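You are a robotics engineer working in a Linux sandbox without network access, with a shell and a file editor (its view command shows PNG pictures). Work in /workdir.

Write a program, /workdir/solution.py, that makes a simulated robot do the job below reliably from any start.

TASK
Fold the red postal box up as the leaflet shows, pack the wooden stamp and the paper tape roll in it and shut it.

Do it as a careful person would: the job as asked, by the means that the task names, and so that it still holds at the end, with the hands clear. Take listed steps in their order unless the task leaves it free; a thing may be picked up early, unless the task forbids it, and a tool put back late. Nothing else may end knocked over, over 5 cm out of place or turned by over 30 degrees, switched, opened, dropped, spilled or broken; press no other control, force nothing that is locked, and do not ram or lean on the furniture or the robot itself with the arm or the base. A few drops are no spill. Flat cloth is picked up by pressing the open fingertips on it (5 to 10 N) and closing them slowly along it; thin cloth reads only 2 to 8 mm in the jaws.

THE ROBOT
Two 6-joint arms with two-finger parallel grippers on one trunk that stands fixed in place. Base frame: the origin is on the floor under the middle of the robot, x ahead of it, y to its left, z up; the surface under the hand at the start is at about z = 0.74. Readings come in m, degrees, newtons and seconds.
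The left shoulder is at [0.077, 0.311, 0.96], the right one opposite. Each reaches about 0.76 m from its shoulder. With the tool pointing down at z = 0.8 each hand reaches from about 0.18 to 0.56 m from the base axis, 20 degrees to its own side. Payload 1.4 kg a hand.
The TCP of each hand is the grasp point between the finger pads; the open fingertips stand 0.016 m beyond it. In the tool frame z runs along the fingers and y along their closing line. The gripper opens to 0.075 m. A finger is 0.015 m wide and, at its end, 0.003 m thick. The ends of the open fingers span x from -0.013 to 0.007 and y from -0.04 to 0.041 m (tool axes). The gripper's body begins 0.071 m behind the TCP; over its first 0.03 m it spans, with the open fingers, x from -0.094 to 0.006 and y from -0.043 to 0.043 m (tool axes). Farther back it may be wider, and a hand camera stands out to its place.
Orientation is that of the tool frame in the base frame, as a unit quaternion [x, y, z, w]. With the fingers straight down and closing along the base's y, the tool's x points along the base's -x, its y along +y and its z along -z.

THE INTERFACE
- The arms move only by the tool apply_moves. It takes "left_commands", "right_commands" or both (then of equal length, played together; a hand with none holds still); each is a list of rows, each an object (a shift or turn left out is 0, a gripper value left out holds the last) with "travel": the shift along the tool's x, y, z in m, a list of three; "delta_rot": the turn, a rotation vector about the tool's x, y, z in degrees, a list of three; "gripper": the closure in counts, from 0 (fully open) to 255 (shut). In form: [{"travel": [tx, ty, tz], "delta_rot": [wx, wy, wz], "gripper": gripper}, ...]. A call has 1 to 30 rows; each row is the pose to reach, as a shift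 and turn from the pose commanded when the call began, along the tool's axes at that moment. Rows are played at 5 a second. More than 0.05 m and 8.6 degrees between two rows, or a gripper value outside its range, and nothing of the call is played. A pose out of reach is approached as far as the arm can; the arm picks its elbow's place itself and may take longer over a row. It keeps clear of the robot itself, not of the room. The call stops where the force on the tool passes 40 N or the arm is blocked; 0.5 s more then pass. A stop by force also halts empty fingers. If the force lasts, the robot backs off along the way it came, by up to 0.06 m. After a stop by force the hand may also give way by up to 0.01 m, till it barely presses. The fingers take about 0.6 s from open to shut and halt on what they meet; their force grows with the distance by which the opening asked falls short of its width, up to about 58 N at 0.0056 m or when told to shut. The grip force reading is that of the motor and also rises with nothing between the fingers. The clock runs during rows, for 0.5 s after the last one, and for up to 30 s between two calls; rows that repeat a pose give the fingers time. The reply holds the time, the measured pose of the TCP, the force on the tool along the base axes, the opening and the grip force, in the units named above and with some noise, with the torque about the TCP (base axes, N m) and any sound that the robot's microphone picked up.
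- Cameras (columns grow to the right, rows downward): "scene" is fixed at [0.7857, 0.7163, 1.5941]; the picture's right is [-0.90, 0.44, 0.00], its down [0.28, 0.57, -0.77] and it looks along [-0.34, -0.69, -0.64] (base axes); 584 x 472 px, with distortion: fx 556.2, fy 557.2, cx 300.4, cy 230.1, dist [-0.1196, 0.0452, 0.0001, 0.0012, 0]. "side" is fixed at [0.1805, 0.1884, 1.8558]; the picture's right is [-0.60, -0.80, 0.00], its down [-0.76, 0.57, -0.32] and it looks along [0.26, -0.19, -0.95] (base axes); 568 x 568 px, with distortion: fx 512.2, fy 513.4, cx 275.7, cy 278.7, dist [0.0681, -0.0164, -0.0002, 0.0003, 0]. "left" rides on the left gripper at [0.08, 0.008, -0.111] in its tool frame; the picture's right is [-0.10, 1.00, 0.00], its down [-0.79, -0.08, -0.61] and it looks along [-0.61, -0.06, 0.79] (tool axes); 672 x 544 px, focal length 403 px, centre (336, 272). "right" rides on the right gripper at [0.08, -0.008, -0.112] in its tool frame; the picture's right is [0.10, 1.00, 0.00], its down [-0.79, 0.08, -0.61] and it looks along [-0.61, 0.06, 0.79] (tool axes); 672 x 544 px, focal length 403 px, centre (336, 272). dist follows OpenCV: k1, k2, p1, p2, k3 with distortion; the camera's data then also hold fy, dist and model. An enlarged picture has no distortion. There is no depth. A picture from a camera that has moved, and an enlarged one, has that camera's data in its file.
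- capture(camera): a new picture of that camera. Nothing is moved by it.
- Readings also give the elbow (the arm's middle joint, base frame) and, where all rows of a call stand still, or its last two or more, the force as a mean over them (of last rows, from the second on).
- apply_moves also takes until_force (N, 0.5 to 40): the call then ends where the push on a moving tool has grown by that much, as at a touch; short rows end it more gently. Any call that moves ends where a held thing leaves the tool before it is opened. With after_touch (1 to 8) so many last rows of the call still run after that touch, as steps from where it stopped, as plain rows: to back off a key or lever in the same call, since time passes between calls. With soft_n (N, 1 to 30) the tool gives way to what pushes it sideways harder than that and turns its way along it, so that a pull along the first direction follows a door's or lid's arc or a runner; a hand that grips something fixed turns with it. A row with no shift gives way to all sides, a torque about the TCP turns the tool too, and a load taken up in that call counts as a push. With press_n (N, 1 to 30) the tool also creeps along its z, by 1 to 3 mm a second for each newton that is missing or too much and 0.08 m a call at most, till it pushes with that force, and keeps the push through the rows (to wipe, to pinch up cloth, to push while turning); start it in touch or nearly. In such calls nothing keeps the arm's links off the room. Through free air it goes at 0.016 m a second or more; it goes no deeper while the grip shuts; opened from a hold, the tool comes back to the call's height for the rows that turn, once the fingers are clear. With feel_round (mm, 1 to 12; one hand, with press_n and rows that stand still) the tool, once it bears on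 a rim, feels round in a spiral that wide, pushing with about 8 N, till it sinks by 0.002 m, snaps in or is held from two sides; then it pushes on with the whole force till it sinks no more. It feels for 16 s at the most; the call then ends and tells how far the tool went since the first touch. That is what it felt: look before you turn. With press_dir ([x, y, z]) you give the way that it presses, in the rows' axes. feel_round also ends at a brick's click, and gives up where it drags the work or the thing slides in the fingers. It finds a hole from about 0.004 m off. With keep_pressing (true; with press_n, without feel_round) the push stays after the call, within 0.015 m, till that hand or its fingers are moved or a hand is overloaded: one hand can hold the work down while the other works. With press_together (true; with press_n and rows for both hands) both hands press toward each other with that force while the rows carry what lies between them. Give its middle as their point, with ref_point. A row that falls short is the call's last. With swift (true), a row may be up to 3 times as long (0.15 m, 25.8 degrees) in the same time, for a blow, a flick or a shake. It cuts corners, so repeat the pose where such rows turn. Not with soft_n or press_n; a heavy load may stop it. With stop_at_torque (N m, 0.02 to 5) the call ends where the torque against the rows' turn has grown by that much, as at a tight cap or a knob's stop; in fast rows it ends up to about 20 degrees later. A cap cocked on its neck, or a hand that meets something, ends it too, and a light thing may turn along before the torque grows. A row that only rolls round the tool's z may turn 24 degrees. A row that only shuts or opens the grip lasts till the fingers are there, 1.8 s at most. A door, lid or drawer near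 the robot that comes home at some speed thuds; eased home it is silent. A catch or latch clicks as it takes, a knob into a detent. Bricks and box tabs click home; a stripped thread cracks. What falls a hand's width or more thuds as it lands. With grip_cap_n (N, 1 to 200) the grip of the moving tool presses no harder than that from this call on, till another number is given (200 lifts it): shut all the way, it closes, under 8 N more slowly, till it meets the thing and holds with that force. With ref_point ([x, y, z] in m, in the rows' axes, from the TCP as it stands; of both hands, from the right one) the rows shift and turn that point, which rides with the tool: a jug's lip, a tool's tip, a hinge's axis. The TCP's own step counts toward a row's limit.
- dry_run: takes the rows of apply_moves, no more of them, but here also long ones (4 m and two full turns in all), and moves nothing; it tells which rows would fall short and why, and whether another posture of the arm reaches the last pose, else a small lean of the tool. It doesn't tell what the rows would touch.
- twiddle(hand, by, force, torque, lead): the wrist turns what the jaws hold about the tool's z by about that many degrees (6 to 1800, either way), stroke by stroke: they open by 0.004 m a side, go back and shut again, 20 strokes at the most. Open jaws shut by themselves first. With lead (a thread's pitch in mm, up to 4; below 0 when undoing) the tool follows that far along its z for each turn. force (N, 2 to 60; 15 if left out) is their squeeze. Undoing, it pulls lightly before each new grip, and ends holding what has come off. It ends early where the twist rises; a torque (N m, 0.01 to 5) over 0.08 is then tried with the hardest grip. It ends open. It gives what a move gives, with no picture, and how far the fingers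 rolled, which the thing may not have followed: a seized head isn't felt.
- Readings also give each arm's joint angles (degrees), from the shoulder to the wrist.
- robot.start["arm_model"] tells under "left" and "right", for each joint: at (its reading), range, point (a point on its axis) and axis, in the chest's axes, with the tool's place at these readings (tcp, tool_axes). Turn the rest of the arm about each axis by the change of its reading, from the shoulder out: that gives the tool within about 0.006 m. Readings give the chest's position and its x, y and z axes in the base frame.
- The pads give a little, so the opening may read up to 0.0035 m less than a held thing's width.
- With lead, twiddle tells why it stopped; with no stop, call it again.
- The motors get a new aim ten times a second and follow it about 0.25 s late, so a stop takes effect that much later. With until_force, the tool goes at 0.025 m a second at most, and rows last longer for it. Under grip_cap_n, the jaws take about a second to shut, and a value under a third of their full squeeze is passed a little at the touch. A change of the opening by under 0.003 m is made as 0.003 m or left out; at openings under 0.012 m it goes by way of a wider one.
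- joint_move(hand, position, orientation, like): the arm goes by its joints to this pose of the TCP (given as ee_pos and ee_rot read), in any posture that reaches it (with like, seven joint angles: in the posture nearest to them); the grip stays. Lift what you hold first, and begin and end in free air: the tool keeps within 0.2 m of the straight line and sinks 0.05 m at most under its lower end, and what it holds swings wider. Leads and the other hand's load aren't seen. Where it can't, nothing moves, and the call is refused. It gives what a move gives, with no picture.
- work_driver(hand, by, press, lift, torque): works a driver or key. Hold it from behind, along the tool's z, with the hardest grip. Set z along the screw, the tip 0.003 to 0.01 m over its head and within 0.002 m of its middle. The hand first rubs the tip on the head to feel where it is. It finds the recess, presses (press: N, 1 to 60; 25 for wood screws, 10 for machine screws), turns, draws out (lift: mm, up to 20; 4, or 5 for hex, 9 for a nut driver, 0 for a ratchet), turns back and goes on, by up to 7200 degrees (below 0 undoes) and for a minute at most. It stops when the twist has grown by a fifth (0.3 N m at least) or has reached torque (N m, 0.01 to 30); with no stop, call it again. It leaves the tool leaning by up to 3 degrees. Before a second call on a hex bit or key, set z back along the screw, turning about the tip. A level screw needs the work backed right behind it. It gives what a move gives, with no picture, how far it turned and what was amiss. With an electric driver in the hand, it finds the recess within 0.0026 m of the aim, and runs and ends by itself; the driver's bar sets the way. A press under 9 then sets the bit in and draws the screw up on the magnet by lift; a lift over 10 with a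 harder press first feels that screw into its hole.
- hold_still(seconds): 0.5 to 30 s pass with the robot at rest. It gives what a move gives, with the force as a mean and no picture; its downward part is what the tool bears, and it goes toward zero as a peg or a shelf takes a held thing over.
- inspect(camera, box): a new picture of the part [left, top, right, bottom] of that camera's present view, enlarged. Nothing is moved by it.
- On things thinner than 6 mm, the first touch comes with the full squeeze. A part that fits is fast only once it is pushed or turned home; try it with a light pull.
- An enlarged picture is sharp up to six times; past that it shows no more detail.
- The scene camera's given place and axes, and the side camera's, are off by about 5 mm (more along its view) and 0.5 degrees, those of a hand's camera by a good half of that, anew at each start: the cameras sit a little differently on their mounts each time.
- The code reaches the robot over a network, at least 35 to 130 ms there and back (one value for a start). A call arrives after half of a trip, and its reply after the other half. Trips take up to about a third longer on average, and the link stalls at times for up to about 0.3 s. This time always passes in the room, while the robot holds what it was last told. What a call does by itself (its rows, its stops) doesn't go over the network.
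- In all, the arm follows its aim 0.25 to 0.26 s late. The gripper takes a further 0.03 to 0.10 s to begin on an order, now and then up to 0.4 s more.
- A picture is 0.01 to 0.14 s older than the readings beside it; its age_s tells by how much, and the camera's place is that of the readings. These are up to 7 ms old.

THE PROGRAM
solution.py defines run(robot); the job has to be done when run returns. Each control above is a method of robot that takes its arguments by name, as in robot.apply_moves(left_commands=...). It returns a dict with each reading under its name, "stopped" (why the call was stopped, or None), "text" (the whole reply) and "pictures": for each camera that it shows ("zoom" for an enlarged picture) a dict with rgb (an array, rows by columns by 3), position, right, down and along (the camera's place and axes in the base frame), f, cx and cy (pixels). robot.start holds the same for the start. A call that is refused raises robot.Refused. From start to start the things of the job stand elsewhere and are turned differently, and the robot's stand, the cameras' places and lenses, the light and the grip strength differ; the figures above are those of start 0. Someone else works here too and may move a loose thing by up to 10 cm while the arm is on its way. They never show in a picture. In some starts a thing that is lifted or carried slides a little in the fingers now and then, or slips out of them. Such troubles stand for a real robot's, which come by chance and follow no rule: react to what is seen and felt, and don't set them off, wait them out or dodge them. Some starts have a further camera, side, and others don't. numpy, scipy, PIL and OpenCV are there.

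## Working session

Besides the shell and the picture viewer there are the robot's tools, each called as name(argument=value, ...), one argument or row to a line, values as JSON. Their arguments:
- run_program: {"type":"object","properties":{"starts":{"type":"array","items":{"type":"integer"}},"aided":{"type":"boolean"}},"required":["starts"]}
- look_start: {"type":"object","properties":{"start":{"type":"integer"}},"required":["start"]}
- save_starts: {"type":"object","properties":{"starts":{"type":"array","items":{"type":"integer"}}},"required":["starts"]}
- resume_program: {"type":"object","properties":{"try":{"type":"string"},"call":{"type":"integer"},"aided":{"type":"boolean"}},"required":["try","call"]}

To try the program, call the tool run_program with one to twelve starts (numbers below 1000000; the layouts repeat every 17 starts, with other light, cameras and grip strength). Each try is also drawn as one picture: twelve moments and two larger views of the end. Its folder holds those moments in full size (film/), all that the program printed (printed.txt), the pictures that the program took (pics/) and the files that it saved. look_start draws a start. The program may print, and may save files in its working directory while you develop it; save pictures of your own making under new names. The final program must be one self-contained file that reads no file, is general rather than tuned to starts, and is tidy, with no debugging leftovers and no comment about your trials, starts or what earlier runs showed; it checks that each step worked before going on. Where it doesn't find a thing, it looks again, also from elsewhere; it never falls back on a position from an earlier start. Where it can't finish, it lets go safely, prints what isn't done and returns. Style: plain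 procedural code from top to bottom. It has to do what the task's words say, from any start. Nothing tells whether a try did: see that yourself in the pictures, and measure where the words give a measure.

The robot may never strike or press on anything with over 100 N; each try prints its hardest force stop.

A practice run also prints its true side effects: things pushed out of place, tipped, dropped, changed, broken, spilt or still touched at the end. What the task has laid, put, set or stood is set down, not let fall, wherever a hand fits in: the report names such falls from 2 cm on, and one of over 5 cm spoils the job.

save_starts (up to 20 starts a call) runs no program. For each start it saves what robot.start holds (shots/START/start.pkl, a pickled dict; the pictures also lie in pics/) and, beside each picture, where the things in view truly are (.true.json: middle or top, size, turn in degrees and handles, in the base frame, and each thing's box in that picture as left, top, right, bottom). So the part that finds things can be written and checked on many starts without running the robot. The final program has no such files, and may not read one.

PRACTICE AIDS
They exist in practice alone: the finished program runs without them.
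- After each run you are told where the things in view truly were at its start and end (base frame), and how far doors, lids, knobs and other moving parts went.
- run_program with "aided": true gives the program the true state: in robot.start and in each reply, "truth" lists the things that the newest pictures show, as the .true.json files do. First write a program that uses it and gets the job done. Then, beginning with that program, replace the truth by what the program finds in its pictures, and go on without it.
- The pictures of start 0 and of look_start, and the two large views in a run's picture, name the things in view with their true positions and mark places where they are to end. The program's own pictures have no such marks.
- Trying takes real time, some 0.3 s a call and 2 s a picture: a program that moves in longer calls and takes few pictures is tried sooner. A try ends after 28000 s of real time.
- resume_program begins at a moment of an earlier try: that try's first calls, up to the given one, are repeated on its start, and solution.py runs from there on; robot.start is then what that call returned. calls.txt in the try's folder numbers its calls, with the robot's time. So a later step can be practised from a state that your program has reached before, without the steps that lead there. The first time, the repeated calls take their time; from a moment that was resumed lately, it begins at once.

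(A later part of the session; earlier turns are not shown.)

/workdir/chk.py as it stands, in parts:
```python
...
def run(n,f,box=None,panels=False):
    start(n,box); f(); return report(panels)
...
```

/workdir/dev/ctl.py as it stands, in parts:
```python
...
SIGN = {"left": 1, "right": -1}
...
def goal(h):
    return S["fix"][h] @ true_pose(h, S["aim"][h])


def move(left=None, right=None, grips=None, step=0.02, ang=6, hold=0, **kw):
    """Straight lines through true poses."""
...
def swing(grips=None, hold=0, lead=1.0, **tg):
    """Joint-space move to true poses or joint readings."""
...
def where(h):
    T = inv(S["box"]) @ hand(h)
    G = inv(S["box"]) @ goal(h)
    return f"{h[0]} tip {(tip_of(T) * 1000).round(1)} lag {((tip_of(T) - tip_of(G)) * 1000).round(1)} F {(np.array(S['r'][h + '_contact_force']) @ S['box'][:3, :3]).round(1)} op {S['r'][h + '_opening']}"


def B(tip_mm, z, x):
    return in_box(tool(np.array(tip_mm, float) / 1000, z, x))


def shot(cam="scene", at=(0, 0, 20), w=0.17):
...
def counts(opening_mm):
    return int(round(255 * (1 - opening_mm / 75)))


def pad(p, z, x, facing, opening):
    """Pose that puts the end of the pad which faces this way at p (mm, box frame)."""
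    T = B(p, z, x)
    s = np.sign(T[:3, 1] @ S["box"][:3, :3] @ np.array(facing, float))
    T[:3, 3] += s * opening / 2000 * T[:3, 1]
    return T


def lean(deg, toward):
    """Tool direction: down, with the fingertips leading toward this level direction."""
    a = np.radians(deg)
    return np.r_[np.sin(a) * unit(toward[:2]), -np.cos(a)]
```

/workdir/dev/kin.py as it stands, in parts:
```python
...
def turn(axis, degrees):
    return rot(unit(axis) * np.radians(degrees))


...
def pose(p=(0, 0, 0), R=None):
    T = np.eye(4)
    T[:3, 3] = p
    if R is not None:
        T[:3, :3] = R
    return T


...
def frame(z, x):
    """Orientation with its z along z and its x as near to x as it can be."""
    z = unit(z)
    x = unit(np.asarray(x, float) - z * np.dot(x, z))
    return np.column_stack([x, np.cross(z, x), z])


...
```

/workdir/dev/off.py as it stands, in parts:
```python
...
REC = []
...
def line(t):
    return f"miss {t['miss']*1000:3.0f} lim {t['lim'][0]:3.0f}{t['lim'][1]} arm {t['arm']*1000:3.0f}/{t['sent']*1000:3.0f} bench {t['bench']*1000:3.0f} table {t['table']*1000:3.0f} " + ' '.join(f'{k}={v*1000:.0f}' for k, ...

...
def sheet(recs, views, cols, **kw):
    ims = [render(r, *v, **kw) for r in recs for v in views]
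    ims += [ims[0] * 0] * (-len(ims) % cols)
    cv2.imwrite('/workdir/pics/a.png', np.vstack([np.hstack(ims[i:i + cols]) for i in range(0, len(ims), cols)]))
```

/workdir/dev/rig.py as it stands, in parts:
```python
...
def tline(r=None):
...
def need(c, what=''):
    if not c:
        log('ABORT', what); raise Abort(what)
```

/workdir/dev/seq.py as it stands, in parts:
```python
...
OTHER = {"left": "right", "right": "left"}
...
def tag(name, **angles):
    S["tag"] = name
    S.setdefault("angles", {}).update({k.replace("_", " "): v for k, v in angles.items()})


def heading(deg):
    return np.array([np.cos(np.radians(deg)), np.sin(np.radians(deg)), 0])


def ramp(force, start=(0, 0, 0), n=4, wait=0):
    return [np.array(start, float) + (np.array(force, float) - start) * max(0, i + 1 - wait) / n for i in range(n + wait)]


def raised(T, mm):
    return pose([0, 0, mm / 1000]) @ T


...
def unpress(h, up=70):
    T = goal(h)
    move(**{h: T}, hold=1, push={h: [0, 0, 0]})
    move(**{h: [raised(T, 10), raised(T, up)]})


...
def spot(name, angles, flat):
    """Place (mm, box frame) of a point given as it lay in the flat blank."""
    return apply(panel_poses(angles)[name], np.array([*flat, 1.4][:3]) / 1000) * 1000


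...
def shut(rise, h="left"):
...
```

```bash
cd /workdir; cat dev/seq.py
```

```text
from ctl import *

OTHER = {"left": "right", "right": "left"}
BACK = [-1, 0, 0]


def tag(name, **angles):
    S["tag"] = name
    S.setdefault("angles", {}).update({k.replace("_", " "): v for k, v in angles.items()})


def heading(deg):
    return np.array([np.cos(np.radians(deg)), np.sin(np.radians(deg)), 0])


def ramp(force, start=(0, 0, 0), n=4, wait=0):
    return [np.array(start, float) + (np.array(force, float) - start) * max(0, i + 1 - wait) / n for i in range(n + wait)]


def raised(T, mm):
    return pose([0, 0, mm / 1000]) @ T


def press(h, T, force=22):
    move(**{h: [raised(T, 8), T]}, step=0.012, hold=1)
    move(**{h: T}, push={h: ramp([0, 0, -force], n=3)}, hold=3)


def unpress(h, up=70):
    T = goal(h)
    move(**{h: T}, hold=1, push={h: [0, 0, 0]})
    move(**{h: [raised(T, 10), raised(T, up)]})


def side(h):
    o, s = OTHER[h], SIGN[h]
    u, op = 0, 42
    inward = [0, -s, 0]
    tag(h + " side hold")
    H = B((u - 5, -s * 18, 2), lean(23, [0, s]), BACK)
    def P(v, z, t):
        return pad((u, s * v, z), lean(t, inward), BACK, inward, op)
    swing(**{o: raised(H, 75), h: P(140, 70, 7)}, grips={o: 255, h: counts(op)})
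    move(**{o: raised(H, 8), h: P(137, 6, 7)}, hold=1)
    move(**{o: H, h: P(136, 0, 7)}, hold=4, push={o: ramp([0, 0, -22]), h: ramp([0, 0, -6])})
    tag(h + " side lift")
    move(**{o: H, h: P(128, 0, 7)}, step=0.002, hold=4, push={o: ramp([0, s * 7, -22], [0, 0, -22], wait=4), h: ramp([0, -s * 15, -6], [0, 0, -6], wait=4)})
    log(where(o), where(h))
    angles = np.radians([10, 20, 30, 38, 38, 38])
    move(**{h: [P(81.6 + 46.8 * np.cos(a), 46.8 * np.sin(a), 7) for a in angles] + [P(135, 32, 12)]}, push={h: [[0, -s * f, z] for f, z in ((15, 3), (15, 3), (14, 2), (12, 1), (8, 0), (3, 0), (0, 0))]}, hold=1)
    log(tline(), where(h))
    move(**{o: H, h: [P(142, 8, 30), P(138, 1, 30)]}, step=0.015, push={o: [0, 0, -22]}, hold=1)
    move(**{o: H, h: P(128, 1, 30)}, step=0.0025, hold=2, push={o: ramp([0, s * 4, -22], [0, 0, -22], wait=2), h: [[0, 0, -2], [0, 0, -4]] + ramp([0, -s * 9, -4], [0, 0, -4])})
    log(tline(), where(h))
    tag(h + " side fold")
    def arc(a):
        t = np.interp(a, [60, 100, 140], [30, 25, 27])
        r, deep = np.interp(a, [60, 90], [46.8, 32]), np.interp(a, [5, 10, 60, 90], [3, 6, 12, 0])
        c, tt = np.radians(a), np.radians(t)
        return P(81.6 + r * np.cos(c) + 1.4 * np.sin(c) - deep * np.sin(tt), 1.4 + r * np.sin(c) - 1.4 * np.cos(c) - deep * np.cos(tt), t)
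    def force(a):
        c, along, across = np.radians(a), np.interp(a, [10, 30, 60], [8, 4, 0]), np.interp(a, [10, 40, 90, 135, 150], [3, 4, 5, 5, 14])
        return [0, -s * (along * np.cos(c) + across * np.sin(c)), across * np.cos(c) - along * np.sin(c)]
    angles = np.arange(5, 151, 5)
    move(**{h: [arc(a) for a in angles]}, push={h: [force(a) for a in angles]}, step=0.03, ang=8)
    log(tline(), where(h)); need(ang(h + ' side') > 100)
    call("hold_still", seconds=14)
    log(tline(), where(h))
    move(**{h: [arc(a) for a in range(140, 74, -13)] + [P(115, 75, 20)]}, step=0.03, ang=8)
    tag(h + " side off", **{h + "_side": 88})
    unpress(o)
    log(tline())


def on_panel(name, angles, tip, z, x):
    """Tool pose that rides on a panel; tip (mm), z and x are given as the panel lay in the flat blank."""
    return S["box"] @ panel_poses(angles)[name] @ tool(np.array([*tip, 1.4][:3]) / 1000, [*z, 0][:3], [*x, 0][:3])


def reaches(h, T, margin=4):
    q, miss = solve(h, T, SEED)
    lo, hi = ARM[h]["range"].T
    m = np.radians(margin)
    return miss < 1e-4 and np.all((q > lo + m) & (q < hi - m)) and q[2] > 0.3


def backed(T, mm):
    return T @ pose([0, 0, -mm / 1000])


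def wall_pose(h, u=20, angle=80):
    s = SIGN[h]
    return on_panel(h + " side", {h + " side": angle}, (u, s * 103), (0, -s), (-1, 0))


def finger_skin():
    """Points on one finger (m, tool frame), its pad in the plane y = 0."""
    pts = []
    for d in np.arange(0, 70, 1.5):
        far, thick = np.interp(d, [0, 26, 44, 69], [-6, -30, -46, -94]), np.interp(d, [0, 26, 44, 69], [2.2, 6.5, 15, 27])
        pts += [(x, y, 16 - d) for x in np.linspace(far, 6.5, 8 + int(d / 3)) for y in (0, thick)]
    return np.array(pts) / 1000


SKIN = finger_skin()


def touching(name, angles, T, opening=0, fingers=(1, -1), face=-1):
    """T, shifted along the panel's normal till the fingers just touch its outer (-1) or inner (1) face."""
    P = S["box"] @ panel_poses(angles)[name]
    pts = apply(inv(P) @ T, np.vstack([(SKIN + [0, opening / 2000, 0]) * [1, k, 1] for k in fingers]))
    depth = -face * (pts[inside(PANELS[name][3], pts[:, :2]), 2] - HALF)
    return pose(face * P[:3, 2] * (depth.max() + HALF)) @ T


def spot(name, angles, flat):
    """Place (mm, box frame) of a point given as it lay in the flat blank."""
    return apply(panel_poses(angles)[name], np.array([*flat, 1.4][:3]) / 1000) * 1000


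def ear(h, end):
    o, s = OTHER[h], SIGN[h]
    e = -1 if end == "front" else 1
    name = f"{h} {end} ear"
    tag(name)
    H = B((-35 * e, -s * 34, 2), lean(20, [0, s]), -heading(s * 15))
    def at(a, clear=0):
        angles = {h + " side": 88, name: a}
        ahead = np.array([-e * np.sin(np.radians(a)), -s * np.cos(np.radians(a)), 0])
        p = spot(name, angles, (e * 108, s * np.interp(a, [20, 90], [93, 112])))
        T = touching(name, angles, B(p, lean(22, ahead), -heading(s * 52)))
        return pose(-S["box"][:3, :3] @ ahead * clear / 1000) @ T
    swing(**{o: raised(H, 75), h: raised(at(-20, 14), 55)}, grips={o: 255, h: 255})
    move(**{o: raised(H, 8), h: at(-20, 10)}, hold=1)
    move(**{o: H}, hold=4, push={o: ramp([0, 0, -18])})
    for a0, a1, hold in ((-20, 90, 0), (97, 160, 12)):
        move(**{h: [at(a) for a in np.arange(a0, a1 + 1, 7)]}, hold=hold)
        log(a1, tline(), where(h))
    move(**{h: [at(a) for a in range(140, 79, -12)] + [at(80, 3), raised(at(80, 3), 40)]})
    tag(name + " off", **{name: 86})
    unpress(o)
    log(tline())


def pitched(T, angle, hinge, slide=0):
    """T carried along as the box is tipped about a line across it at u = hinge (mm), nose down for angle > 0."""
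    o, R = np.array([hinge / 1000, 0, HALF]), turn([0, -1, 0], angle)
    return S["box"] @ pose(o - R @ o + [slide / 1000, 0, 0], R) @ inv(S["box"]) @ T


def side_grips(u, pitch, angle=88):
    p = np.radians(pitch)
    return {h: on_panel(h + " side", {h + " side": angle}, (u, SIGN[h] * 102), (np.sin(p), -SIGN[h] * np.cos(p)), (-1, 0)) for h in HANDS}


def take_sides(G):
    swing(**{h: raised(G[h], 55) for h in HANDS}, grips={h: counts(40) for h in HANDS})
    move(**G, hold=2)
    move(**G, grips={h: 255 for h in HANDS}, hold=4)
    log(tline(), where("left"), where("right"))


def leave_sides():
    G = {h: goal(h) for h in HANDS}
    move(**G, grips={h: counts(30) for h in HANDS}, hold=3)
    move(**{h: raised(G[h], 55) for h in HANDS})


def tip_front(top=66, slide=45):
    tag("tip front")
    G = side_grips(45, -5)
    take_sides(G)
    for a0, a1 in ((0, 30), (30, top)):
        angles = np.linspace(a0, a1, 7)[1:]
        move(**{h: [pitched(G[h], a, -69.2, slide * (a / top) ** 2) for a in angles] for h in HANDS}, push={h: [0, 0, -2.5] for h in HANDS}, hold=3)
        log(tline(), where("left"), where("right"))
    shot(at=(0, 0, 80), w=0.25)
    move(**{h: [pitched(G[h], a, -69.2, slide * (a / top) ** 2) for a in np.linspace(top, 0, 12)] for h in HANDS}, hold=2)
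    tag("tip front off", front=31)
    leave_sides()
    log(tline())


def lag(h, push=None):
    return (tip_of(goal(h)) - tip_of(hand(h, push))) @ S["box"][:3, :3] * 1000


def follow(h, poses, forces, grips=None, chunk=5, gain=0.12, limit=5):
    """Push along a path, a few rows at a time, pushing harder where the tool trails."""
    extra = np.zeros(3)
    for i in range(0, len(poses), chunk):
        k = slice(i, i + chunk)
        move(**{h: poses[k]}, push={h: np.array(forces[k]) + extra}, grips=grips and {h: grips[k]}, step=0.05, ang=12)
        extra = np.clip(extra + gain * lag(h), -limit, limit)
        log(tline(), where(h), extra.round(1))


def skin(T, opening=0):
    """Points on both fingers of a tool at T, in the box's frame."""
    return apply(inv(S["box"]) @ T, np.vstack([(SKIN + [0, opening / 2000, 0]) * [1, k, 1] for k in (1, -1)]))


def bent_to(name, angles, T):
    """Angle to which fingers at T, on the panel's outer face, have folded it."""
    parent, origin, axis, outline = PANELS[name]
    pts = apply(inv(panel_poses(angles)[parent]), skin(T)) - origin
    out = np.cross([0, 0, 1], axis)
    r = np.hypot(pts @ out, pts[:, 2])
    flat = origin + np.outer(r, out) + np.outer(pts @ axis, axis)
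    on = inside(outline, flat[:, :2]) & (r > 0.006)
    return np.degrees(np.arctan2(pts[on, 2], pts[on] @ out) + HALF / r[on]).max() if on.any() else 0.0


def steer(h, name, at, tangent, a, top, force, lead=16, most=12):
    """Push a panel round its crease, aiming only a little ahead of where the finger has got to."""
    extra = np.zeros(3)
    trail = []
    box, pinned = S["box"], tip_of(hand(OTHER[h]))
    for _ in range(int((top - a) / lead * 2) + 5):
        aim = min(a + lead, top)
        push = force * tangent((a + aim) / 2)
        move(**{h: [at((a + aim) / 2), at(aim)]}, push={h: push + extra}, step=0.05, ang=12)
        S["box"] = pose((tip_of(hand(OTHER[h])) - pinned) * [1, 1, 0]) @ box
        a = aim if S.get("offline") else max(a - 10, bent_to(name, {}, hand(h, push)))
        behind, t = lag(h, push), tangent(a)
        force = np.clip(force + 0.2 * behind @ t, 1, most)
        extra = np.clip(extra + 0.15 * (behind - t * (behind @ t)), -3, 3)
        trail.append(f"{a:.0f}/{force:.1f}:" + f"{ang(name.replace(' ', ' lid ').replace('flap', 'lid flap')):.0f}")
        if a > top - 5:
            break
    log(*trail, where(h), tline(), S['box'][:2, 3] - box[:2, 3])
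    return a


def roll_over(h, rest=31):
    o, s = OTHER[h], SIGN[h]
    tag("front up")
    H = B((42, -s * 36, 2), lean(20, [0, s]), -heading(s * 10))
    v = s * 42
    def far_tip(u, z, t, op):
        R = turn([0, -1, 0], t) @ frame(lean(14, [0, -s]), [0, s, 0])
        return pad((u, v, z + 1.5), R[:, 2], R[:, 0], [-1, 0, 0], op)
    def rising(a):
        t, deep = np.interp(a, [30, 60, 90], [5, 15, 20]), np.interp(a, [40, 80], [12, 22])
        c, tt = np.radians(a), np.radians(t)
        e = spot("inner", dict(front=a, top=3, inner=3), (-168.4, 0, 0))
        return far_tip(e[0] + deep * np.sin(tt) - 3.5, e[2] - deep * np.cos(tt), t, 0)
    def over(b, c, op):
        p = spot("inner", dict(front=90, top=b, inner=c), (-145, 0, 0))
        return far_tip(p[0] - 2.2 * (b + c < 90), p[2], np.interp(b + c, [0, 95, 125], [20, 14, 0]), op)
    start = pose(S["box"][:3, :3] @ [-0.008, 0, 0]) @ rising(rest)
    swing(**{o: raised(H, 75), h: raised(start, 60)}, grips={o: 255, h: 255})
    move(**{o: raised(H, 8), h: start}, hold=1)
    move(**{o: H}, hold=4, push={o: ramp([0, 0, -22])})
    A = np.linspace(rest, 90, 10)
    follow(h, [rising(a) for a in A], [3 * np.array([np.sin(np.radians(a)), 0, np.cos(np.radians(a))]) for a in A])
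    tag("front over", front=90)
    Bs = np.linspace(12, 84, 9)
    ops = np.interp(Bs, [12, 40], [10, 58])
    follow(h, [over(b, 10, op) for b, op in zip(Bs, ops)], [6.5 * np.array([np.cos(np.radians(b + 10)), 0, -np.sin(np.radians(b + 10))]) for b in Bs], [counts(op) for op in ops], chunk=3)
    tag("front down", top=90)
    ops = np.array([52, 46, 40, 34, 31])
    follow(h, [over(86, 12, op) for op in ops], [[f, 0, -9] for f in (0, 0, 1, 2, 3)], [counts(op) for op in ops])
    Cs = np.linspace(20, 62, 6)
    ops = 11 + 22 * np.cos(np.radians(Cs))
    follow(h, [over(90, c, op) for c, op in zip(Cs, ops)], [np.array([6, 0, -3 - 8 * np.cos(np.radians(c))]) for c in Cs], [counts(op) for op in ops], chunk=3, limit=3)
    need(ang("inner wall") > 35)
    tag("front bite", inner=70)
    move(**{h: far_tip(-57, 11, 0, 0)}, step=0.004, grips={h: counts(27)}, push={h: [3, 0, -3]}, hold=4)
    E = far_tip(-65.8, 11, 0, 0)
    move(**{h: E}, step=0.004, grips={h: 255}, push={h: [4, 0, 0]}, hold=8)
    log(tline(), where(h))
    tag("front click", inner=90)
    move(**{h: E}, push={h: [1, 0, 0]}, grips={h: 255}, hold=3, grip_cap_n=10)
    unpress(o, 80)
    T = B((-63, -s * 58, 50), lean(18, [0, s]), BACK)
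    move(**{o: [raised(T, 35), raised(T, 6)]}, hold=1)
    for f in (10, 20, 30):
        move(**{o: T}, push={o: [0, 0, -f]}, hold=5)
    move(**{h: goal(h)}, grips={h: counts(28)}, hold=4, grip_cap_n=200)
    unpress(o, 40)
    move(**{h: raised(goal(h), 80)}, hold=1)
    log(tline())


def carry(to):
    tag("carry")
    G = side_grips(10, 5)
    take_sides(G)
    D = to @ inv(S["box"])
    move(**{h: D @ G[h] for h in HANDS}, step=0.012, ang=3, hold=3)
    S["box"] = to
    log(tline(), where("left"), where("right"))
    leave_sides()


def back_ear(h):
    o, s = OTHER[h], SIGN[h]
    name = h + " back ear"
    tag(name)
    H = B((-25, -s * 33, 2), lean(18, [0, s]), -heading(-s * 5))
    def at(a, clear=0):
        angles = {h + " side": 89, name: a}
        ahead = np.array([-np.sin(np.radians(a)), -s * np.cos(np.radians(a)), 0])
        p = spot(name, angles, (104, s * 108))
        T = touching(name, angles, B(p, lean(14, [0.6, -s]), -heading(s * 10)))
        return pose(-S["box"][:3, :3] @ ahead * clear / 1000) @ T
    swing(**{o: raised(H, 75), h: raised(at(-15, 14), 45)}, grips={o: 255, h: 255})
    move(**{o: raised(H, 8), h: at(-15, 10)}, hold=1)
    move(**{o: H}, hold=4, push={o: ramp([0, 0, -18])})
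    for a0, a1, hold in ((-15, 90, 0), (97, 160, 12)):
        move(**{h: [at(a) for a in np.arange(a0, a1 + 1, 7)]}, hold=hold)
        log(a1, tline(), where(h))
    move(**{h: [at(a) for a in range(140, 79, -12)] + [at(78, 3), raised(at(78, 3), 40)]})
    tag(name + " off", **{name: 86})
    unpress(o)
    log(tline())


def tip_back(top=72, slide=-65):
    tag("tip back")
    G = side_grips(42, 42)
    take_sides(G)
    def at(h, a):
        return pitched(G[h], -a, 69.2, slide * (a / top) ** 2)
    move(**{h: [at(h, a) for a in np.linspace(0, top, 13)[1:]] for h in HANDS}, push={h: [0, 0, -2] for h in HANDS}, hold=12)
    log(tline(), where("left"), where("right"))
    move(**{h: [at(h, a) for a in np.linspace(top, 0, 12)] for h in HANDS}, hold=2)
    tag("tip back off", back=35)
    leave_sides()
    log(tline())


def lid_holder(o, u, rise):
    """Pose of a fingertip on the lid when the lid and back wall are raised by so many degrees."""
    s = SIGN[o]
    p = spot("lid", dict(back=rise), (u, s * 22, 2.8))
    return B(p - [0, 0, 0.8], lean(27, [0.65, -s]), -heading(s * (50 if u > 190 else -5)))


def lid_panel(h, name, rise, top, rest=0):
    """Fold the flap or a wing: the other hand presses the lid down over this hand's finger, which then swings the panel over."""
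    o, s = OTHER[h], SIGN[h]
    tag(name)
    is_flap = name == "flap"
    def edge(a):
        return (np.interp(a, [40, 90], [274, 281]), s * np.interp(a, [40, 90, 130], [62.7, 60.6, 55]), 0) if is_flap else (185, s * 116, 0)
    hold_at = 198 if is_flap else 185
    def at(a, back=0, out=0):
        angles = {"back": back, name: a}
        if is_flap:
            R = frame(lean(np.interp(a, [0, 90, 150], [52, 50, 40]), [0.35, -s]), BACK)
        else:
            R = frame(lean(np.interp(a, [20, 60, 100, 140], [48, 34, 27, 29]), [0.3, -s]), BACK)
        deep = np.interp(a, [40, 70, 120, 160], [22, 20, 13, 10] if is_flap else [21, 17, 14, 10])
        upper = np.sign(R[2, 1]) * (2.2 + deep / 6)
        c = spot(name, angles, edge(a)) - R @ [6.5, upper, 16 - deep]
        T = in_box(pose(c / 1000, R))
        if a > 100:
            T = touching(name, angles, T)
        return pose(S["box"][:3, :3] @ [0, s * out / 1000, 0]) @ T
    def tangent(a):
        c = np.radians(a)
        return np.array([-np.sin(c), 0, np.cos(c)]) if is_flap else np.array([0, -s * np.sin(c), np.cos(c)])
    first, low = (44, 9) if is_flap else (32, 15)
    first = max(first, rest - 18)
    wedge = at(first)
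    wedge = raised(wedge, max(0, 3.5 - 1000 * skin(wedge)[:, 2].min()))
    aside = pose(S["box"][:3, :3] @ [0, s * 0.035, 0.004]) @ wedge
    swing(**{o: raised(lid_holder(o, hold_at, rise), 45), h: pose(S["box"][:3, :3] @ [0, s * 0.03, 0.06]) @ aside}, grips={o: 255, h: 255})
    move(**{o: [raised(lid_holder(o, hold_at, rise), 5)] + [lid_holder(o, hold_at, b) for b in np.linspace(rise, low, 5)], h: [aside] * 6}, hold=1)
    move(**{h: wedge}, step=0.01, hold=2)
    log(tline(), where(o), where(h))
    S["angles"]["back"] = 0
    tag(name + " fold")
    move(**{o: lid_holder(o, hold_at, 0), h: wedge}, step=0.008, hold=3, push={o: [0, s * 2.5, -3], h: ramp([0, -s * 2.5, 2])})
    move(**{o: lid_holder(o, hold_at, 0), h: wedge}, push={o: ramp([1 + 2 * is_flap, s * 2, -20], [0, s * 2.5, -3]), h: ramp(4 * tangent(first) + [0, -s * 2, 0], [0, -s * 2.5, 2])}, hold=4)
    log(tline(), where(o), where(h))
    steer(h, name, at, tangent, first, top, 7 if is_flap else 5.5)
    call("hold_still", seconds=3 if is_flap else 8)
    log(tline(), where(h))
    out = 55 if is_flap else 74
    move(**{h: [at(a) for a in range(top - 10, out, -14)] + [backed(at(out), 50)]})
    tag(name + " off", **{name: 90})
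    move(**{o: goal(o)}, push={o: [0, 0, 0]}, hold=1)
    move(**{o: [lid_holder(o, hold_at, b) for b in np.linspace(0, rise + 8, 6)] + [raised(lid_holder(o, hold_at, rise + 8), 50)]})
    log(tline())


def shut(rise, h="left"):
    o, s = OTHER[h], SIGN[h]
    tag("shut up")
    R = turn([0, -1, 0], 31) @ frame(lean(13, [0, s]), [0, -s, 0])
    H = pad((-68, -s * 44, 52), R[:, 2], R[:, 0], [1, 0, 0], 6)
    def creases(a):
        lid = np.interp(a, [25, 100, 180], [0, 10, 90])
        return dict(back=a - lid, lid=lid)
    def at(a):
        R = frame(lean(np.interp(a, [60, 130, 168, 180], [50, 45, 40, 30]), [np.interp(a, [25, 70], [0.32, 0]), -s]), BACK)
        deep = np.interp(a, [25, 60, 100, 150], [32, 26, 20, 8])
        c = spot("lid", creases(a), (np.interp(a, [100, 150], [245, 236]), s * np.interp(a, [25, 70, 150], [45, 25, 36]), 0)) - R @ [6.5, 0, 16 - deep]
        T = in_box(pose(c / 1000, R))
        return touching("lid", creases(a), T) if a > 95 else T
    def tangent(a):
        c = np.radians(a)
        return np.array([-np.sin(c), 0, np.cos(c)])
    start = pose(S["box"][:3, :3] @ [0.012, 0, 0]) @ at(rise)
    swing(**{o: raised(H, 50), h: raised(start, 70)}, grips={o: counts(6), h: 255})
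    move(**{o: raised(H, 6), h: start}, hold=1)
    move(**{o: H}, hold=4, push={o: ramp([1, 0, -10])})
    log(tline(), where(o), where(h))
    for a0, a1 in ((rise, 60), (60, 100), (100, 125), (125, 145), (145, 158), (158, 170)):
        A = np.linspace(a0, a1, 9)[1:]
        tag(f"shut {a1}", **creases(a1))
        move(**{h: [at(a) for a in A]}, push={h: [(2 + 2 * (a > 150)) * tangent(a) for a in A]}, hold=1)
        log(a1, tline(), where(h), where(o)); need(a1 > 100 or ang('back wall') != ang('back wall') or ang('back wall') > 45)
    shot(w=0.16, at=(0, 0, 60))
    move(**{o: hand(o)}, push={o: [0, 0, 0]}, hold=1)
    move(**{o: [backed(goal(o), 15), pose(S["box"][:3, :3] @ [0, -s * 0.05, 0.02]) @ backed(goal(o), 60)]})
    log(tline(), where(h))
    for a0, a1 in ((170, 181),):
        A = np.linspace(a0, a1, 9)[1:]
        tag(f"shut {a1}", **creases(a1))
        move(**{h: [at(a) for a in A]}, push={h: [4 * tangent(a) for a in A]}, hold=1)
        log(a1, tline(), where(h))
    move(**{h: at(181)}, push={h: ramp([0, 0, -8], [0, 0, -3])}, hold=10)
    log(tline(), where(h))
    unpress(h, 150)
    log(tline())
```

```bash
cd /workdir; cat dev/off.py chk.py e8.py; cat ll.sh last.sh; ls runs | tail -8; cat runs/045*/log.txt | cut -c1-220
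```

```text
"""Offline kinematic check of the sequence: reach, joint limits, clearances, drawings."""
import json, glob, pickle, sys
import rig, ctl
from ctl import *
from scipy.spatial import cKDTree, ConvexHull

def prism(prof, y0, y1):
    return np.array([(x, y, z) for (x, z), a, b in zip(prof, y0, y1) for y in (a, b)], float)

def cyl(a, b, r):
    a, b = np.array(a, float), np.array(b, float)
    d = unit(b - a); e = unit(np.cross(d, [0.3, 0.5, 0.81])); f = np.cross(d, e)
    return np.array([p + r * (np.cos(t) * e + np.sin(t) * f) for p in (a, b) for t in np.arange(10) * np.pi / 5])

def cuboid(lo, hi):
    return np.array([(x, y, z) for x in (lo[0], hi[0]) for y in (lo[1], hi[1]) for z in (lo[2], hi[2])], float)

def surface(V, d):
    H = ConvexHull(V); out = []
    for s in H.simplices:
        a, b, c = V[s]; n = int(max(np.linalg.norm(b - a), np.linalg.norm(c - a), np.linalg.norm(c - b)) / d) + 1
        out += [a + (b - a) * i / n + (c - a) * j / n for i in range(n + 1) for j in range(n + 1 - i)]
    out = np.array(out); _, k = np.unique((out / d * 1.5).round(), axis=0, return_index=True)
    return np.vstack([out[k], V])

FINGER = [prism([(6.5, 16), (-6, 16), (-30, -10), (6.5, -10)], [0] * 4, [2.2, 2.2, 6.5, 6.5]),
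          prism([(6.5, -10), (-30, -10), (-46, -28), (6.5, -28)], [0] * 4, [6.5, 6.5, 15, 15]),
          prism([(6.5, -28), (-46, -28), (-94, -53), (-94, -62), (6.5, -62)], [0] * 5, [15, 15, 27, 27, 27])]
BODY = [cuboid((-94, -43, -86), (6, 43, -62)), cyl((-44, 0, -86), (-44, 0, -166), 29), cuboid((-15, -6, -124), (90, 6, -112)), cuboid((76, -20, -135), (108, 20, -104))]
FS, BS = np.vstack([surface(V, 4) for V in FINGER]), np.vstack([surface(V, 7) for V in BODY])

def hand_parts(T, grip):
    o = 37.5 * (1 - grip / 255)
    return [apply(T, (V * [1, s, 1] + [0, s * o, 0]) / 1000) for V in FINGER for s in (1, -1)] + [apply(T, V / 1000) for V in BODY]

def hand_points(T, grip):
    o = 37.5 * (1 - grip / 255)
    return apply(T, np.vstack([FS + [0, o, 0], FS * [1, -1, 1] - [0, o, 0]]) / 1000), apply(T, BS / 1000)

def links(h, q):
    F, p, a = forward(h, q)
    s = np.sign((p[4] - p[3]) @ a[4])
    return [(p[1], p[2], 0.04), (p[2], p[3], 0.037), (p[3], p[4] + s * a[4] * 0.01, 0.036), (p[4] - s * a[4] * 0.06, p[4] + s * a[4] * 0.04, 0.034)]

def link_spheres(h, q):
    return np.array([[*(a + (b - a) * t), r] for a, b, r in links(h, q) for t in np.linspace(0, 1, int(np.linalg.norm(b - a) / 0.015) + 2)])

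def gap(qs, grips):
    P = {h: np.vstack(hand_points(forward(h, qs[h])[0], grips[h]))[::2] for h in HANDS}
    L = {h: link_spheres(h, qs[h]) for h in HANDS}
    t = {h: cKDTree(P[h]) for h in HANDS}
    d = t['left'].query(P['right'][::2])[0].min()
    for h, o in (HANDS, HANDS[::-1]): d = min(d, (t[h].query(L[o][:, :3])[0] - L[o][:, 3]).min())
    a, b = L['left'], L['right']
    return min(d, (np.linalg.norm(a[:, None, :3] - b[None, :, :3], axis=2) - a[:, None, 3] - b[None, :, 3]).min())

def bench_gap(P, r=0):
    lo, hi = np.array([-0.16, -0.42, 0.79]), np.array([0.16, 0.42, 0.85])
    d = np.maximum(lo - P, P - hi)
    return (np.where(d.max(1) > 0, np.linalg.norm(np.maximum(d, 0), axis=1), d.max(1)) - r).min()

def panel_gaps(P, angles):
    out = {}
    for n, T in panel_poses(angles).items():
        L = apply(inv(S['box'] @ T), P); poly = PANELS[n][3]
        lo, hi = np.r_[poly.min(0), 0], np.r_[poly.max(0), 2 * HALF]
        L = L[(np.maximum(lo - L, L - hi).max(1) < 0.02)]
        if not len(L): continue
        a, b = poly, np.roll(poly, -1, 0)
        t = np.clip(((L[:, None, :2] - a) * (b - a)).sum(2) / ((b - a) ** 2).sum(1), 0, 1)
        e = np.linalg.norm(L[:, None, :2] - a - t[..., None] * (b - a), axis=2).min(1)
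        ins = inside(poly, L[:, :2])
        dz = np.abs(L[:, 2] - HALF) - HALF
        d = np.where(ins, dz, np.hypot(e, np.maximum(dz, 0)))
        up, dn = ins & (L[:, 2] > HALF) & (L[:, 2] < 0.006), ins & (L[:, 2] < HALF) & (L[:, 2] > -0.003)
        out[n] = d.min()
    return out

REC = []

def offline_drive(paths, grips=None, lead=1.0, push={}, at={}, **kw):
    n = max(len(p) for p in paths.values())
    for i in range(n):
        for h, p in paths.items():
            q = S['aim'][h] = p[min(i, len(p) - 1)]
            f = np.asarray(push.get(h, np.zeros(3)), float) @ S['box'][:3, :3].T
            f = f[min(i, len(f) - 1)] if f.ndim == 2 else f
            S['sent'][h] = q + yield_to(h, q, f, at.get(h, TIP))
        for h, g in (grips or {}).items(): S['grip'][h] = int(g[min(i, len(g) - 1)] if np.ndim(g) else g)
        REC.append(dict(tag=S.get('tag'), call=S['n'], q=dict(S['aim']), sent=dict(S['sent']), grip=dict(S['grip']), box=S['box'].copy(), angles=dict(S.get('angles', {})), last=i == n - 1))
    S['n'] += 1
    return {}

def start(n, box=None):
    st = pickle.load(open(f'/workdir/shots/{n}/start.pkl', 'rb')); load_arms(st)
    th = {}
    for f in glob.glob(f'/workdir/shots/{n}/pics/*.true.json'):
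        for t in json.load(open(f))['things']: th[t['name']] = t
    S.clear(); REC.clear()
    S.update(r=dict(st, truth=list(th.values())), n=0, grip={h: 0 for h in HANDS}, offline=True, misses=[], angles={}, aim={h: SEED for h in HANDS})
    setup(); S['box'] = true_box() if box is None else pose([box[0], box[1], TABLE], turn([0, 0, 1], box[2]))
    S['aim'] = {h: solve(h, park_pose(h), SEED)[0] for h in HANDS}; S['sent'] = dict(S['aim'])

def patch(*mods):
    for m in (ctl, rig) + mods:
        m.drive = offline_drive
        m.log = lambda *a: S['misses'].append((S.get('tag'), a[2] if isinstance(a[1], str) else a[1])) if a and a[0] == 'MISS' else None
        m.hand = lambda h, push=None: ctl.goal(h); m.joints = lambda h: S['aim'][h]
        m.call = m.shot = m.picture = lambda *a, **k: {}
        m.need = lambda *a: None; m.where = lambda h: ''; m.snap = lambda: None

def report(panels=False, every=2):
    tags = {}
    for k, r in enumerate(REC):
        if k % every and not r['last']: continue
        t = tags.setdefault(r['tag'], dict(arm=9, sent=9, bench=9, table=9, lim=(99, ''), rows=0, pan={}))
        t['rows'] += every
        t['arm'] = min(t['arm'], gap(r['q'], r['grip'])); t['sent'] = min(t['sent'], gap(r['sent'], r['grip']))
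        for h in HANDS:
            lo, hi = ARM[h]['range'].T
            for q in (r['q'][h], r['sent'][h]):
                m = np.degrees(np.minimum(q - lo, hi - q)) - [0, 0, 15, 0, 0, 0]
                t['lim'] = min(t['lim'], (m.min(), f'{h[0]}{m.argmin() + 1}'))
                f, b = hand_points(forward(h, q)[0], r['grip'][h]); L = link_spheres(h, q)
                t['bench'] = min(t['bench'], bench_gap(np.vstack([f, b])), bench_gap(L[6:, :3], L[6:, 3]))
            f, b = hand_points(forward(h, r['q'][h])[0], r['grip'][h]); L = link_spheres(h, r['q'][h])
            t['table'] = min(t['table'], b[:, 2].min() - TABLE, (L[:, 2] - L[:, 3]).min() - TABLE)
            if panels:
                S['box'] = r['box']
                for n, d in panel_gaps(np.vstack([f, b]), r['angles']).items():
                    key = h[0] + ':' + n; t['pan'][key] = min(t['pan'].get(key, 9), d)
    for tag, t in tags.items():
        t['miss'] = max([m for g, m in S['misses'] if g == tag], default=0)
    return tags

def line(t):
    return f"miss {t['miss']*1000:3.0f} lim {t['lim'][0]:3.0f}{t['lim'][1]} arm {t['arm']*1000:3.0f}/{t['sent']*1000:3.0f} bench {t['bench']*1000:3.0f} table {t['table']*1000:3.0f} " + ' '.join(f'{k}={v*1000:.0f}' for k, v in t['pan'].items() if v < 0.005)

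def render(r, az, el, size=400, span=0.5, centre=(20, 0, 70)):
    d = np.array([np.cos(np.radians(el)) * np.cos(np.radians(az)), np.cos(np.radians(el)) * np.sin(np.radians(az)), np.sin(np.radians(el))])
    rt = np.array([-np.sin(np.radians(az)), np.cos(np.radians(az)), 0]); up = np.cross(d, rt)
    M = np.array([rt, -up, d]) @ r['box'][:3, :3].T; c = apply(r['box'], np.array(centre) / 1000)
    im = np.full((size, size, 3), 235, np.uint8); zb = np.full((size, size), -9.0)
    solids = [(cuboid((0, -0.42, 0.79), (0.16, 0.42, 0.85)), (90, 90, 90))]
    for n, T in panel_poses(r['angles']).items():
        solids.append((apply(r['box'] @ T, [(*p, z) for p in PANELS[n][3] for z in (0, 2 * HALF)]), (70, 70, 230)))
    for h, col in (('left', (200, 150, 90)), ('right', (100, 190, 100))):
        solids += [(V, col) for V in hand_parts(forward(h, r['q'][h])[0], r['grip'][h])] + [(cyl(a, b, rad), col) for a, b, rad in links(h, r['q'][h])]
    Y, X = np.mgrid[:size, :size]
    for V, col in solids:
        C = (V - c) @ M.T; H = ConvexHull(C)
        for s, e in zip(H.simplices, H.equations):
            if e[2] < 1e-3: continue
            p = C[s, :2] / span * size + size / 2
            x0, y0 = np.clip(p.min(0).astype(int), 0, size); x1, y1 = np.clip(p.max(0).astype(int) + 2, 0, size)
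            if x1 <= x0 or y1 <= y0: continue
            m = np.zeros((y1 - y0, x1 - x0), np.uint8); cv2.fillConvexPoly(m, ((p - [x0, y0]) * 8).astype(np.int32), 1, 8, 3)
            z = np.clip(-(e[0] * (X[y0:y1, x0:x1] - size / 2) * span / size + e[1] * (Y[y0:y1, x0:x1] - size / 2) * span / size + e[3]) / e[2], C[s, 2].min(), C[s, 2].max())
            m = (m > 0) & (z > zb[y0:y1, x0:x1]); zb[y0:y1, x0:x1][m] = z[m]
            im[y0:y1, x0:x1][m] = np.array(col) * (0.55 + 0.45 * (e[:3] @ unit([0.4, -0.6, 0.7])))
    cv2.putText(im, f"{r['tag']} {r['call']}", (3, 14), 0, 0.45, (0, 0, 0), 1)
    return im

def sheet(recs, views, cols, **kw):
    ims = [render(r, *v, **kw) for r in recs for v in views]
    ims += [ims[0] * 0] * (-len(ims) % cols)
    cv2.imwrite('/workdir/pics/a.png', np.vstack([np.hstack(ims[i:i + cols]) for i in range(0, len(ims), cols)]))
import sys; sys.path.insert(0,'dev')
import off, seq
from off import *
patch(seq)
def run(n,f,box=None,panels=False):
    start(n,box); f(); return report(panels)
def table(f,ns=range(17)):
    for n in ns:
        t=run(n,f); worst={k:min(v[k] for v in t.values()) for k in ('arm','sent','bench','table','lim')}; worst['miss']=max(v['miss'] for v in t.values()); worst['pan']={}
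        print(n,S['box'][:2,3].round(2),line(worst),[k for k,v in t.items() if v['miss'] or v['lim'][0]<2 or v['sent']<0.01 or v['bench']<0.008])
from chk import *
def f():
    S['angles']={'left side':89,'right side':89,'left front ear':89,'right front ear':89,'front':90,'top':90,'inner':90,'left back ear':85,'right back ear':85,'flap':95,'left wing':87,'right wing':87,'back':25}
    seq.shut(25)
for X in (.345,.335,):
    print(X)
    for k,t in run(0,f,box=(X,0,0),panels=X<.34).items(): print(k,t['rows'],line(t))
sheet([r for r in REC if r['last'] and r['tag'] in('shut 60','shut 145')][:2],[(-100,15),(170,40)],2,size=420,span=0.55,centre=(40,0,110))
#!/bin/bash
d=$(ls -d /workdir/runs/* | tail -1); echo $d; cat $d/log.txt | sed 's/  */ /g; s/\[ /[/g; s/ \]/]/g' | cut -c1-${1:-300}
#!/bin/bash
# last.sh cols width [pattern]
d=$(ls -d /workdir/runs/* | tail -1); echo $d; cat $d/log.txt
python3 /workdir/sheet.py /workdir/pics/a.png ${1:-3} ${2:-450} $(ls $d/pics/*${3:-zoom}.png)
038_start0
039_start0
040_start0
041_start0
042_start0
043_start0
044_start0
045_start0
[208] KEY right hand out of reach, approached as f row 4 (row 4: the arm would meet the robot's body; short by 0.005 m and 1.0 degrees)
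[208]  r tip [-66.3 -47.7  51.3] lag [-0.9 -3.7 -2.2] F [-1.3  1.1 10. ] op 0.0059 l tip [253.7  23.   56.9] lag [-1.2  0.2  2.1] F [0.1 0.6 1.3] op 0.0
[209] 60 box=0.338,0.003,-1,t0 lid=5 Rbackear=87 backwall=53 Lbackear=87 l tip [168.6   9.7 140.9] lag [-0.9 -0.2  6.5] F [ 7.5 -0.6 -0.9] op 0.0 r tip [-66.1 -48.   51.4] lag [-0.7 -4.  -2.2] F [-0.4  0.6  9.5] op 0.005
[210] 100 lid=10 Rbackear=90 Lbackear=90 backwall=90 l tip [ 51.2  14.5 161.4] lag [-6.2  0.  -0.9] F [ 1.6 -0.3  0. ] op 0.0 r tip [-66.  -48.1  51.4] lag [-0.6 -4.1 -2.1] F [-0.4  1.3 10.4] op 0.0059
[211] 125 box=0.338,0.003,-1,t1 lid=34 l tip [  7.1  24.3 143. ] lag [-4.3  1.7 -2.1] F [ 3.4 -0.9  1.3] op 0.0 r tip [-66.1 -48.1  51.3] lag [-0.7 -4.1 -2.2] F [-1.2  1.5 10.4] op 0.0059
[212] 145 box=0.338,0.003,-1,t0 lid=53 l tip [-20.5  31.2 117.9] lag [-2.8  2.1 -0.1] F [ 3.1 -0.6  1. ] op 0.0 r tip [-66.  -48.1  51.3] lag [-0.6 -4.1 -2.2] F [-0.8  0.6 10.7] op 0.0058
[213] 158 lidflap=54 lid=65 backwall=83 l tip [-14.9  27.4 106.7] lag [16.5 -3.3 11.1] F [4.7 2.8 7.9] op 0.0 r tip [-66.5 -48.5  51. ] lag [-1.  -4.5 -2.6] F [-1.8  0.8  9.2] op 0.0048
[214] 170  l tip [-6.7 17.  98.4] lag [ 33.2 -14.1  25.9] F [ 2.5  4.1 10.5] op 0.0 r tip [-66.6 -48.7  50.9] lag [-1.2 -4.7 -2.7] F [-2.6  0.4 10. ] op 0.0045
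[217] box=0.331,0.030,22,t0 lid=76 backwall=90 l tip [-36.5  32.5  71. ] lag [ 3.3  1.4 -1.5] F [0.1 0.8 1.9] op 0.0
[218] 181 box=0.325,0.033,21,t0 lid=86 lidflap=28 l tip [-44.2  35.1  54. ] lag [-0.   3.1  4. ] F [1.1 3.1 9.6] op 0.0
[219] lid=88 lidflap=5 l tip [-44.6  35.4  50.6] lag [-0.4  3.4  0.7] F [ 0.5  1.1 11.7] op 0.0
[221] box=0.297,0.022,30,t0 lidflap=27 lid=51 Lbackear=86 backwall=51 Rbackear=86
[222] box=0.313,0.031,42,t0 lidflap=40 lid=47 Lbackear=85 backwall=38 Rbackear=85
[224] 
```

```bash
cd /workdir; python3 - <<'E'
s=open('dev/seq.py').read()
i=s.index('def shut(')
s=s[:i]+'''def shut(rise, h="left", flap=68):
    """One finger hooks the lid and lays it over; its mate then tucks the flap in, with the other hand as a stop behind the box."""
    o, s = OTHER[h], SIGN[h]
    tag("shut up")
    v = 40
    H = B((-66, -s * 66, 50), lean(27, [0.25, s]), heading(s * 145))
    def creases(a):
        lid = np.interp(a, [25, 100, 180], [0, 10, 90])
        return dict(back=a - lid, lid=lid)
    def fork(p, tilt, side, op):
        R = turn([0, -1, 0], tilt) @ frame(lean(side, [0, -s]), [0, s, 0])
        return pad(p - 6.5 * R[:, 0], R[:, 2], R[:, 0], [-1, 0, 0], op)
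    def hook(a, op=66):
        tilt, side = np.interp(a, [25, 60, 100, 155], [12, 0, -6, 2]), np.interp(a, [60, 120, 155], [48, 36, 24])
        if a < 96:
            deep = np.interp(a, [25, 60], [20, 24])
            return fork(spot("lid", creases(a), (245, s * v, 0)) + deep * np.array([np.sin(np.radians(tilt)), -s * 0.5, -1]), tilt, side, op)
        return fork(spot("lid", creases(a), (np.interp(a, [96, 155], [221, 208]), s * (v - 12), 0)), tilt, side, op)
    def tangent(a):
        c = np.radians(a)
        return np.array([-np.sin(c), 0, np.cos(c)])
    def tuck(a, f):
        on_lid, on_flap = spot("lid", creases(a), (208, s * (v - 12), 0)), spot("flap", dict(creases(a), flap=f), (269, s * (v - 12), 0))
        d = on_lid - on_flap
        return fork(on_lid, np.degrees(np.arctan2(d[2], d[0])), 20, np.linalg.norm(d)), counts(np.linalg.norm(d))
    start = pose(S["box"][:3, :3] @ [0.012, 0, 0]) @ hook(rise)
    swing(**{o: raised(H, 50), h: raised(start, 75)}, grips={o: 255, h: counts(66)})
    move(**{o: raised(H, 6), h: start}, hold=1)
    move(**{o: H}, hold=4, push={o: ramp([1, 0, -12])})
    log(tline(), where(o), where(h))
    for a0, a1 in ((rise, 60), (60, 100), (100, 130), (130, 156)):
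        A = np.linspace(a0, a1, 9)[1:]
        tag(f"shut {a1}", **creases(a1))
        move(**{h: [hook(a) for a in A]}, push={h: [1.5 * tangent(a) for a in A]}, hold=1)
        log(a1, tline(), where(h), where(o)); need(a1 > 100 or not ang('back wall') < 45)
    tag("shut stop")
    unpress(o, 30)
    log(tline(), where(h))
    R = turn([0, 1, 0], 8) @ frame(lean(35, [0, s]), [0, -s, 0])
    stop = B((90, s * 45, 4), R[:, 2], R[:, 0])
    def shifted(T, *mm):
        return pose(S["box"][:3, :3] @ np.array(mm) / 1000) @ T
    move(**{o: [shifted(goal(o), 0, -s * 90, 10), shifted(stop, 18, -s * 200, 60), shifted(stop, 18, -s * 60, 15), shifted(stop, 12, 0, 10), raised(stop, 5)]}, step=0.03)
    move(**{o: stop}, push={o: ramp([0, 0, -12])}, hold=4)
    log(tline(), where(h), where(o))
    shot(w=0.16, at=(0, 0, 60))
    tag("shut tuck")
    for f0, f1, force in ((flap - 14, flap + 10, 2), (flap + 10, 96, 4.5), (96, 108, 6)):
        rows = [tuck(157, f) for f in np.linspace(f0, f1, 4)]
        S["angles"]["flap"] = f1
        move(**{h: [T for T, _ in rows]}, grips={h: [g for _, g in rows]}, push={h: [force - 0.5, 0, -1.5]}, hold=3)
        log(f1, tline(), where(h), where(o))
    shot(w=0.16, at=(0, 0, 60))
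    rows = [tuck(a, 108 - (a - 157)) for a in np.linspace(157, 166, 5)]
    tag("shut in", flap=99, **creases(166))
    move(**{h: [T for T, _ in rows]}, grips={h: [g for _, g in rows]}, push={h: [5, 0, -2]}, hold=3)
    log(tline(), where(h), where(o))
    tag("shut down", flap=85, **creases(180))
    move(**{h: hook(167, 72)}, grips={h: counts(72)}, push={h: [0, 0, -2]}, hold=2)
    log(tline(), where(h), where(o))
    move(**{h: [hook(a, 72) for a in np.linspace(167, 181, 6)]}, push={h: ramp([0, 0, -12], [0, 0, -3], 6)}, hold=10)
    log(tline(), where(h), where(o))
    unpress(h, 150)
    unpress(o, 100)
    log(tline())
'''
open('dev/seq.py','w').write(s)
E
cat > e8.py <<'E'
from chk import *
def f():
    S['angles']={'left side':89,'right side':89,'left front ear':89,'right front ear':89,'front':90,'top':90,'inner':90,'left back ear':85,'right back ear':85,'flap':68,'left wing':87,'right wing':87,'back':25}
    seq.shut(25)
for X in (.337,):
    print(X)
    for k,t in run(0,f,box=(X,0,0),panels=True).items(): print(k,t['rows'],line(t))
L=[r for r in REC if r['last']]
sheet([[r for r in L if r['tag']==t][k] for t,k in (('shut up',1),('shut 156',0),('shut tuck',-1))],[(-95,10),(160,35)],2,size=400,span=0.5,centre=(50,0,110))
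E
python3 e8.py
```

```text
0.337
shut up 28 miss   0 lim  16r3 arm 158/158 bench  29 table  48 l:left wing=-1 l:lid=-1 r:front=0 r:top=-1 r:inner=-1 r:right front ear=2
shut 60 10 miss   0 lim  16r3 arm 119/130 bench  29 table  61 l:lid=-1 l:flap=-1 l:left wing=-1 r:front=0 r:top=-1 r:inner=-1 r:right front ear=2
shut 100 10 miss   0 lim  16r3 arm  99/114 bench  29 table  87 l:lid=-0 l:flap=-1 r:front=0 r:top=-1 r:inner=-1 r:right front ear=2
shut 130 10 miss   0 lim  16r3 arm  79/ 88 bench  29 table  87 l:lid=-0 l:flap=2 r:front=0 r:top=-1 r:inner=-1 r:right front ear=2
shut 156 10 miss   0 lim  16r3 arm  40/ 60 bench  29 table  87 r:front=0 r:top=-1 r:inner=-1 r:right front ear=2 r:right wing=4 l:lid=-0
shut stop 48 miss   0 lim  17r3 arm  17/ 18 bench  53 table  37 l:lid=-0 r:front=0 r:top=-1 r:inner=-1 r:lid=4 r:flap=0 r:right front ear=2 r:right wing=4
shut tuck 24 miss   0 lim  33l3 arm  -3/  7 bench  81 table  37 l:lid=-1 l:flap=-1
shut in 8 miss   0 lim  26l3 arm  37/ 33 bench  59 table  37 l:top=5 l:lid=0 l:flap=-1
shut down 40 miss   0 lim  31l3 arm  19/ 19 bench  34 table  37 l:lid=-1
```

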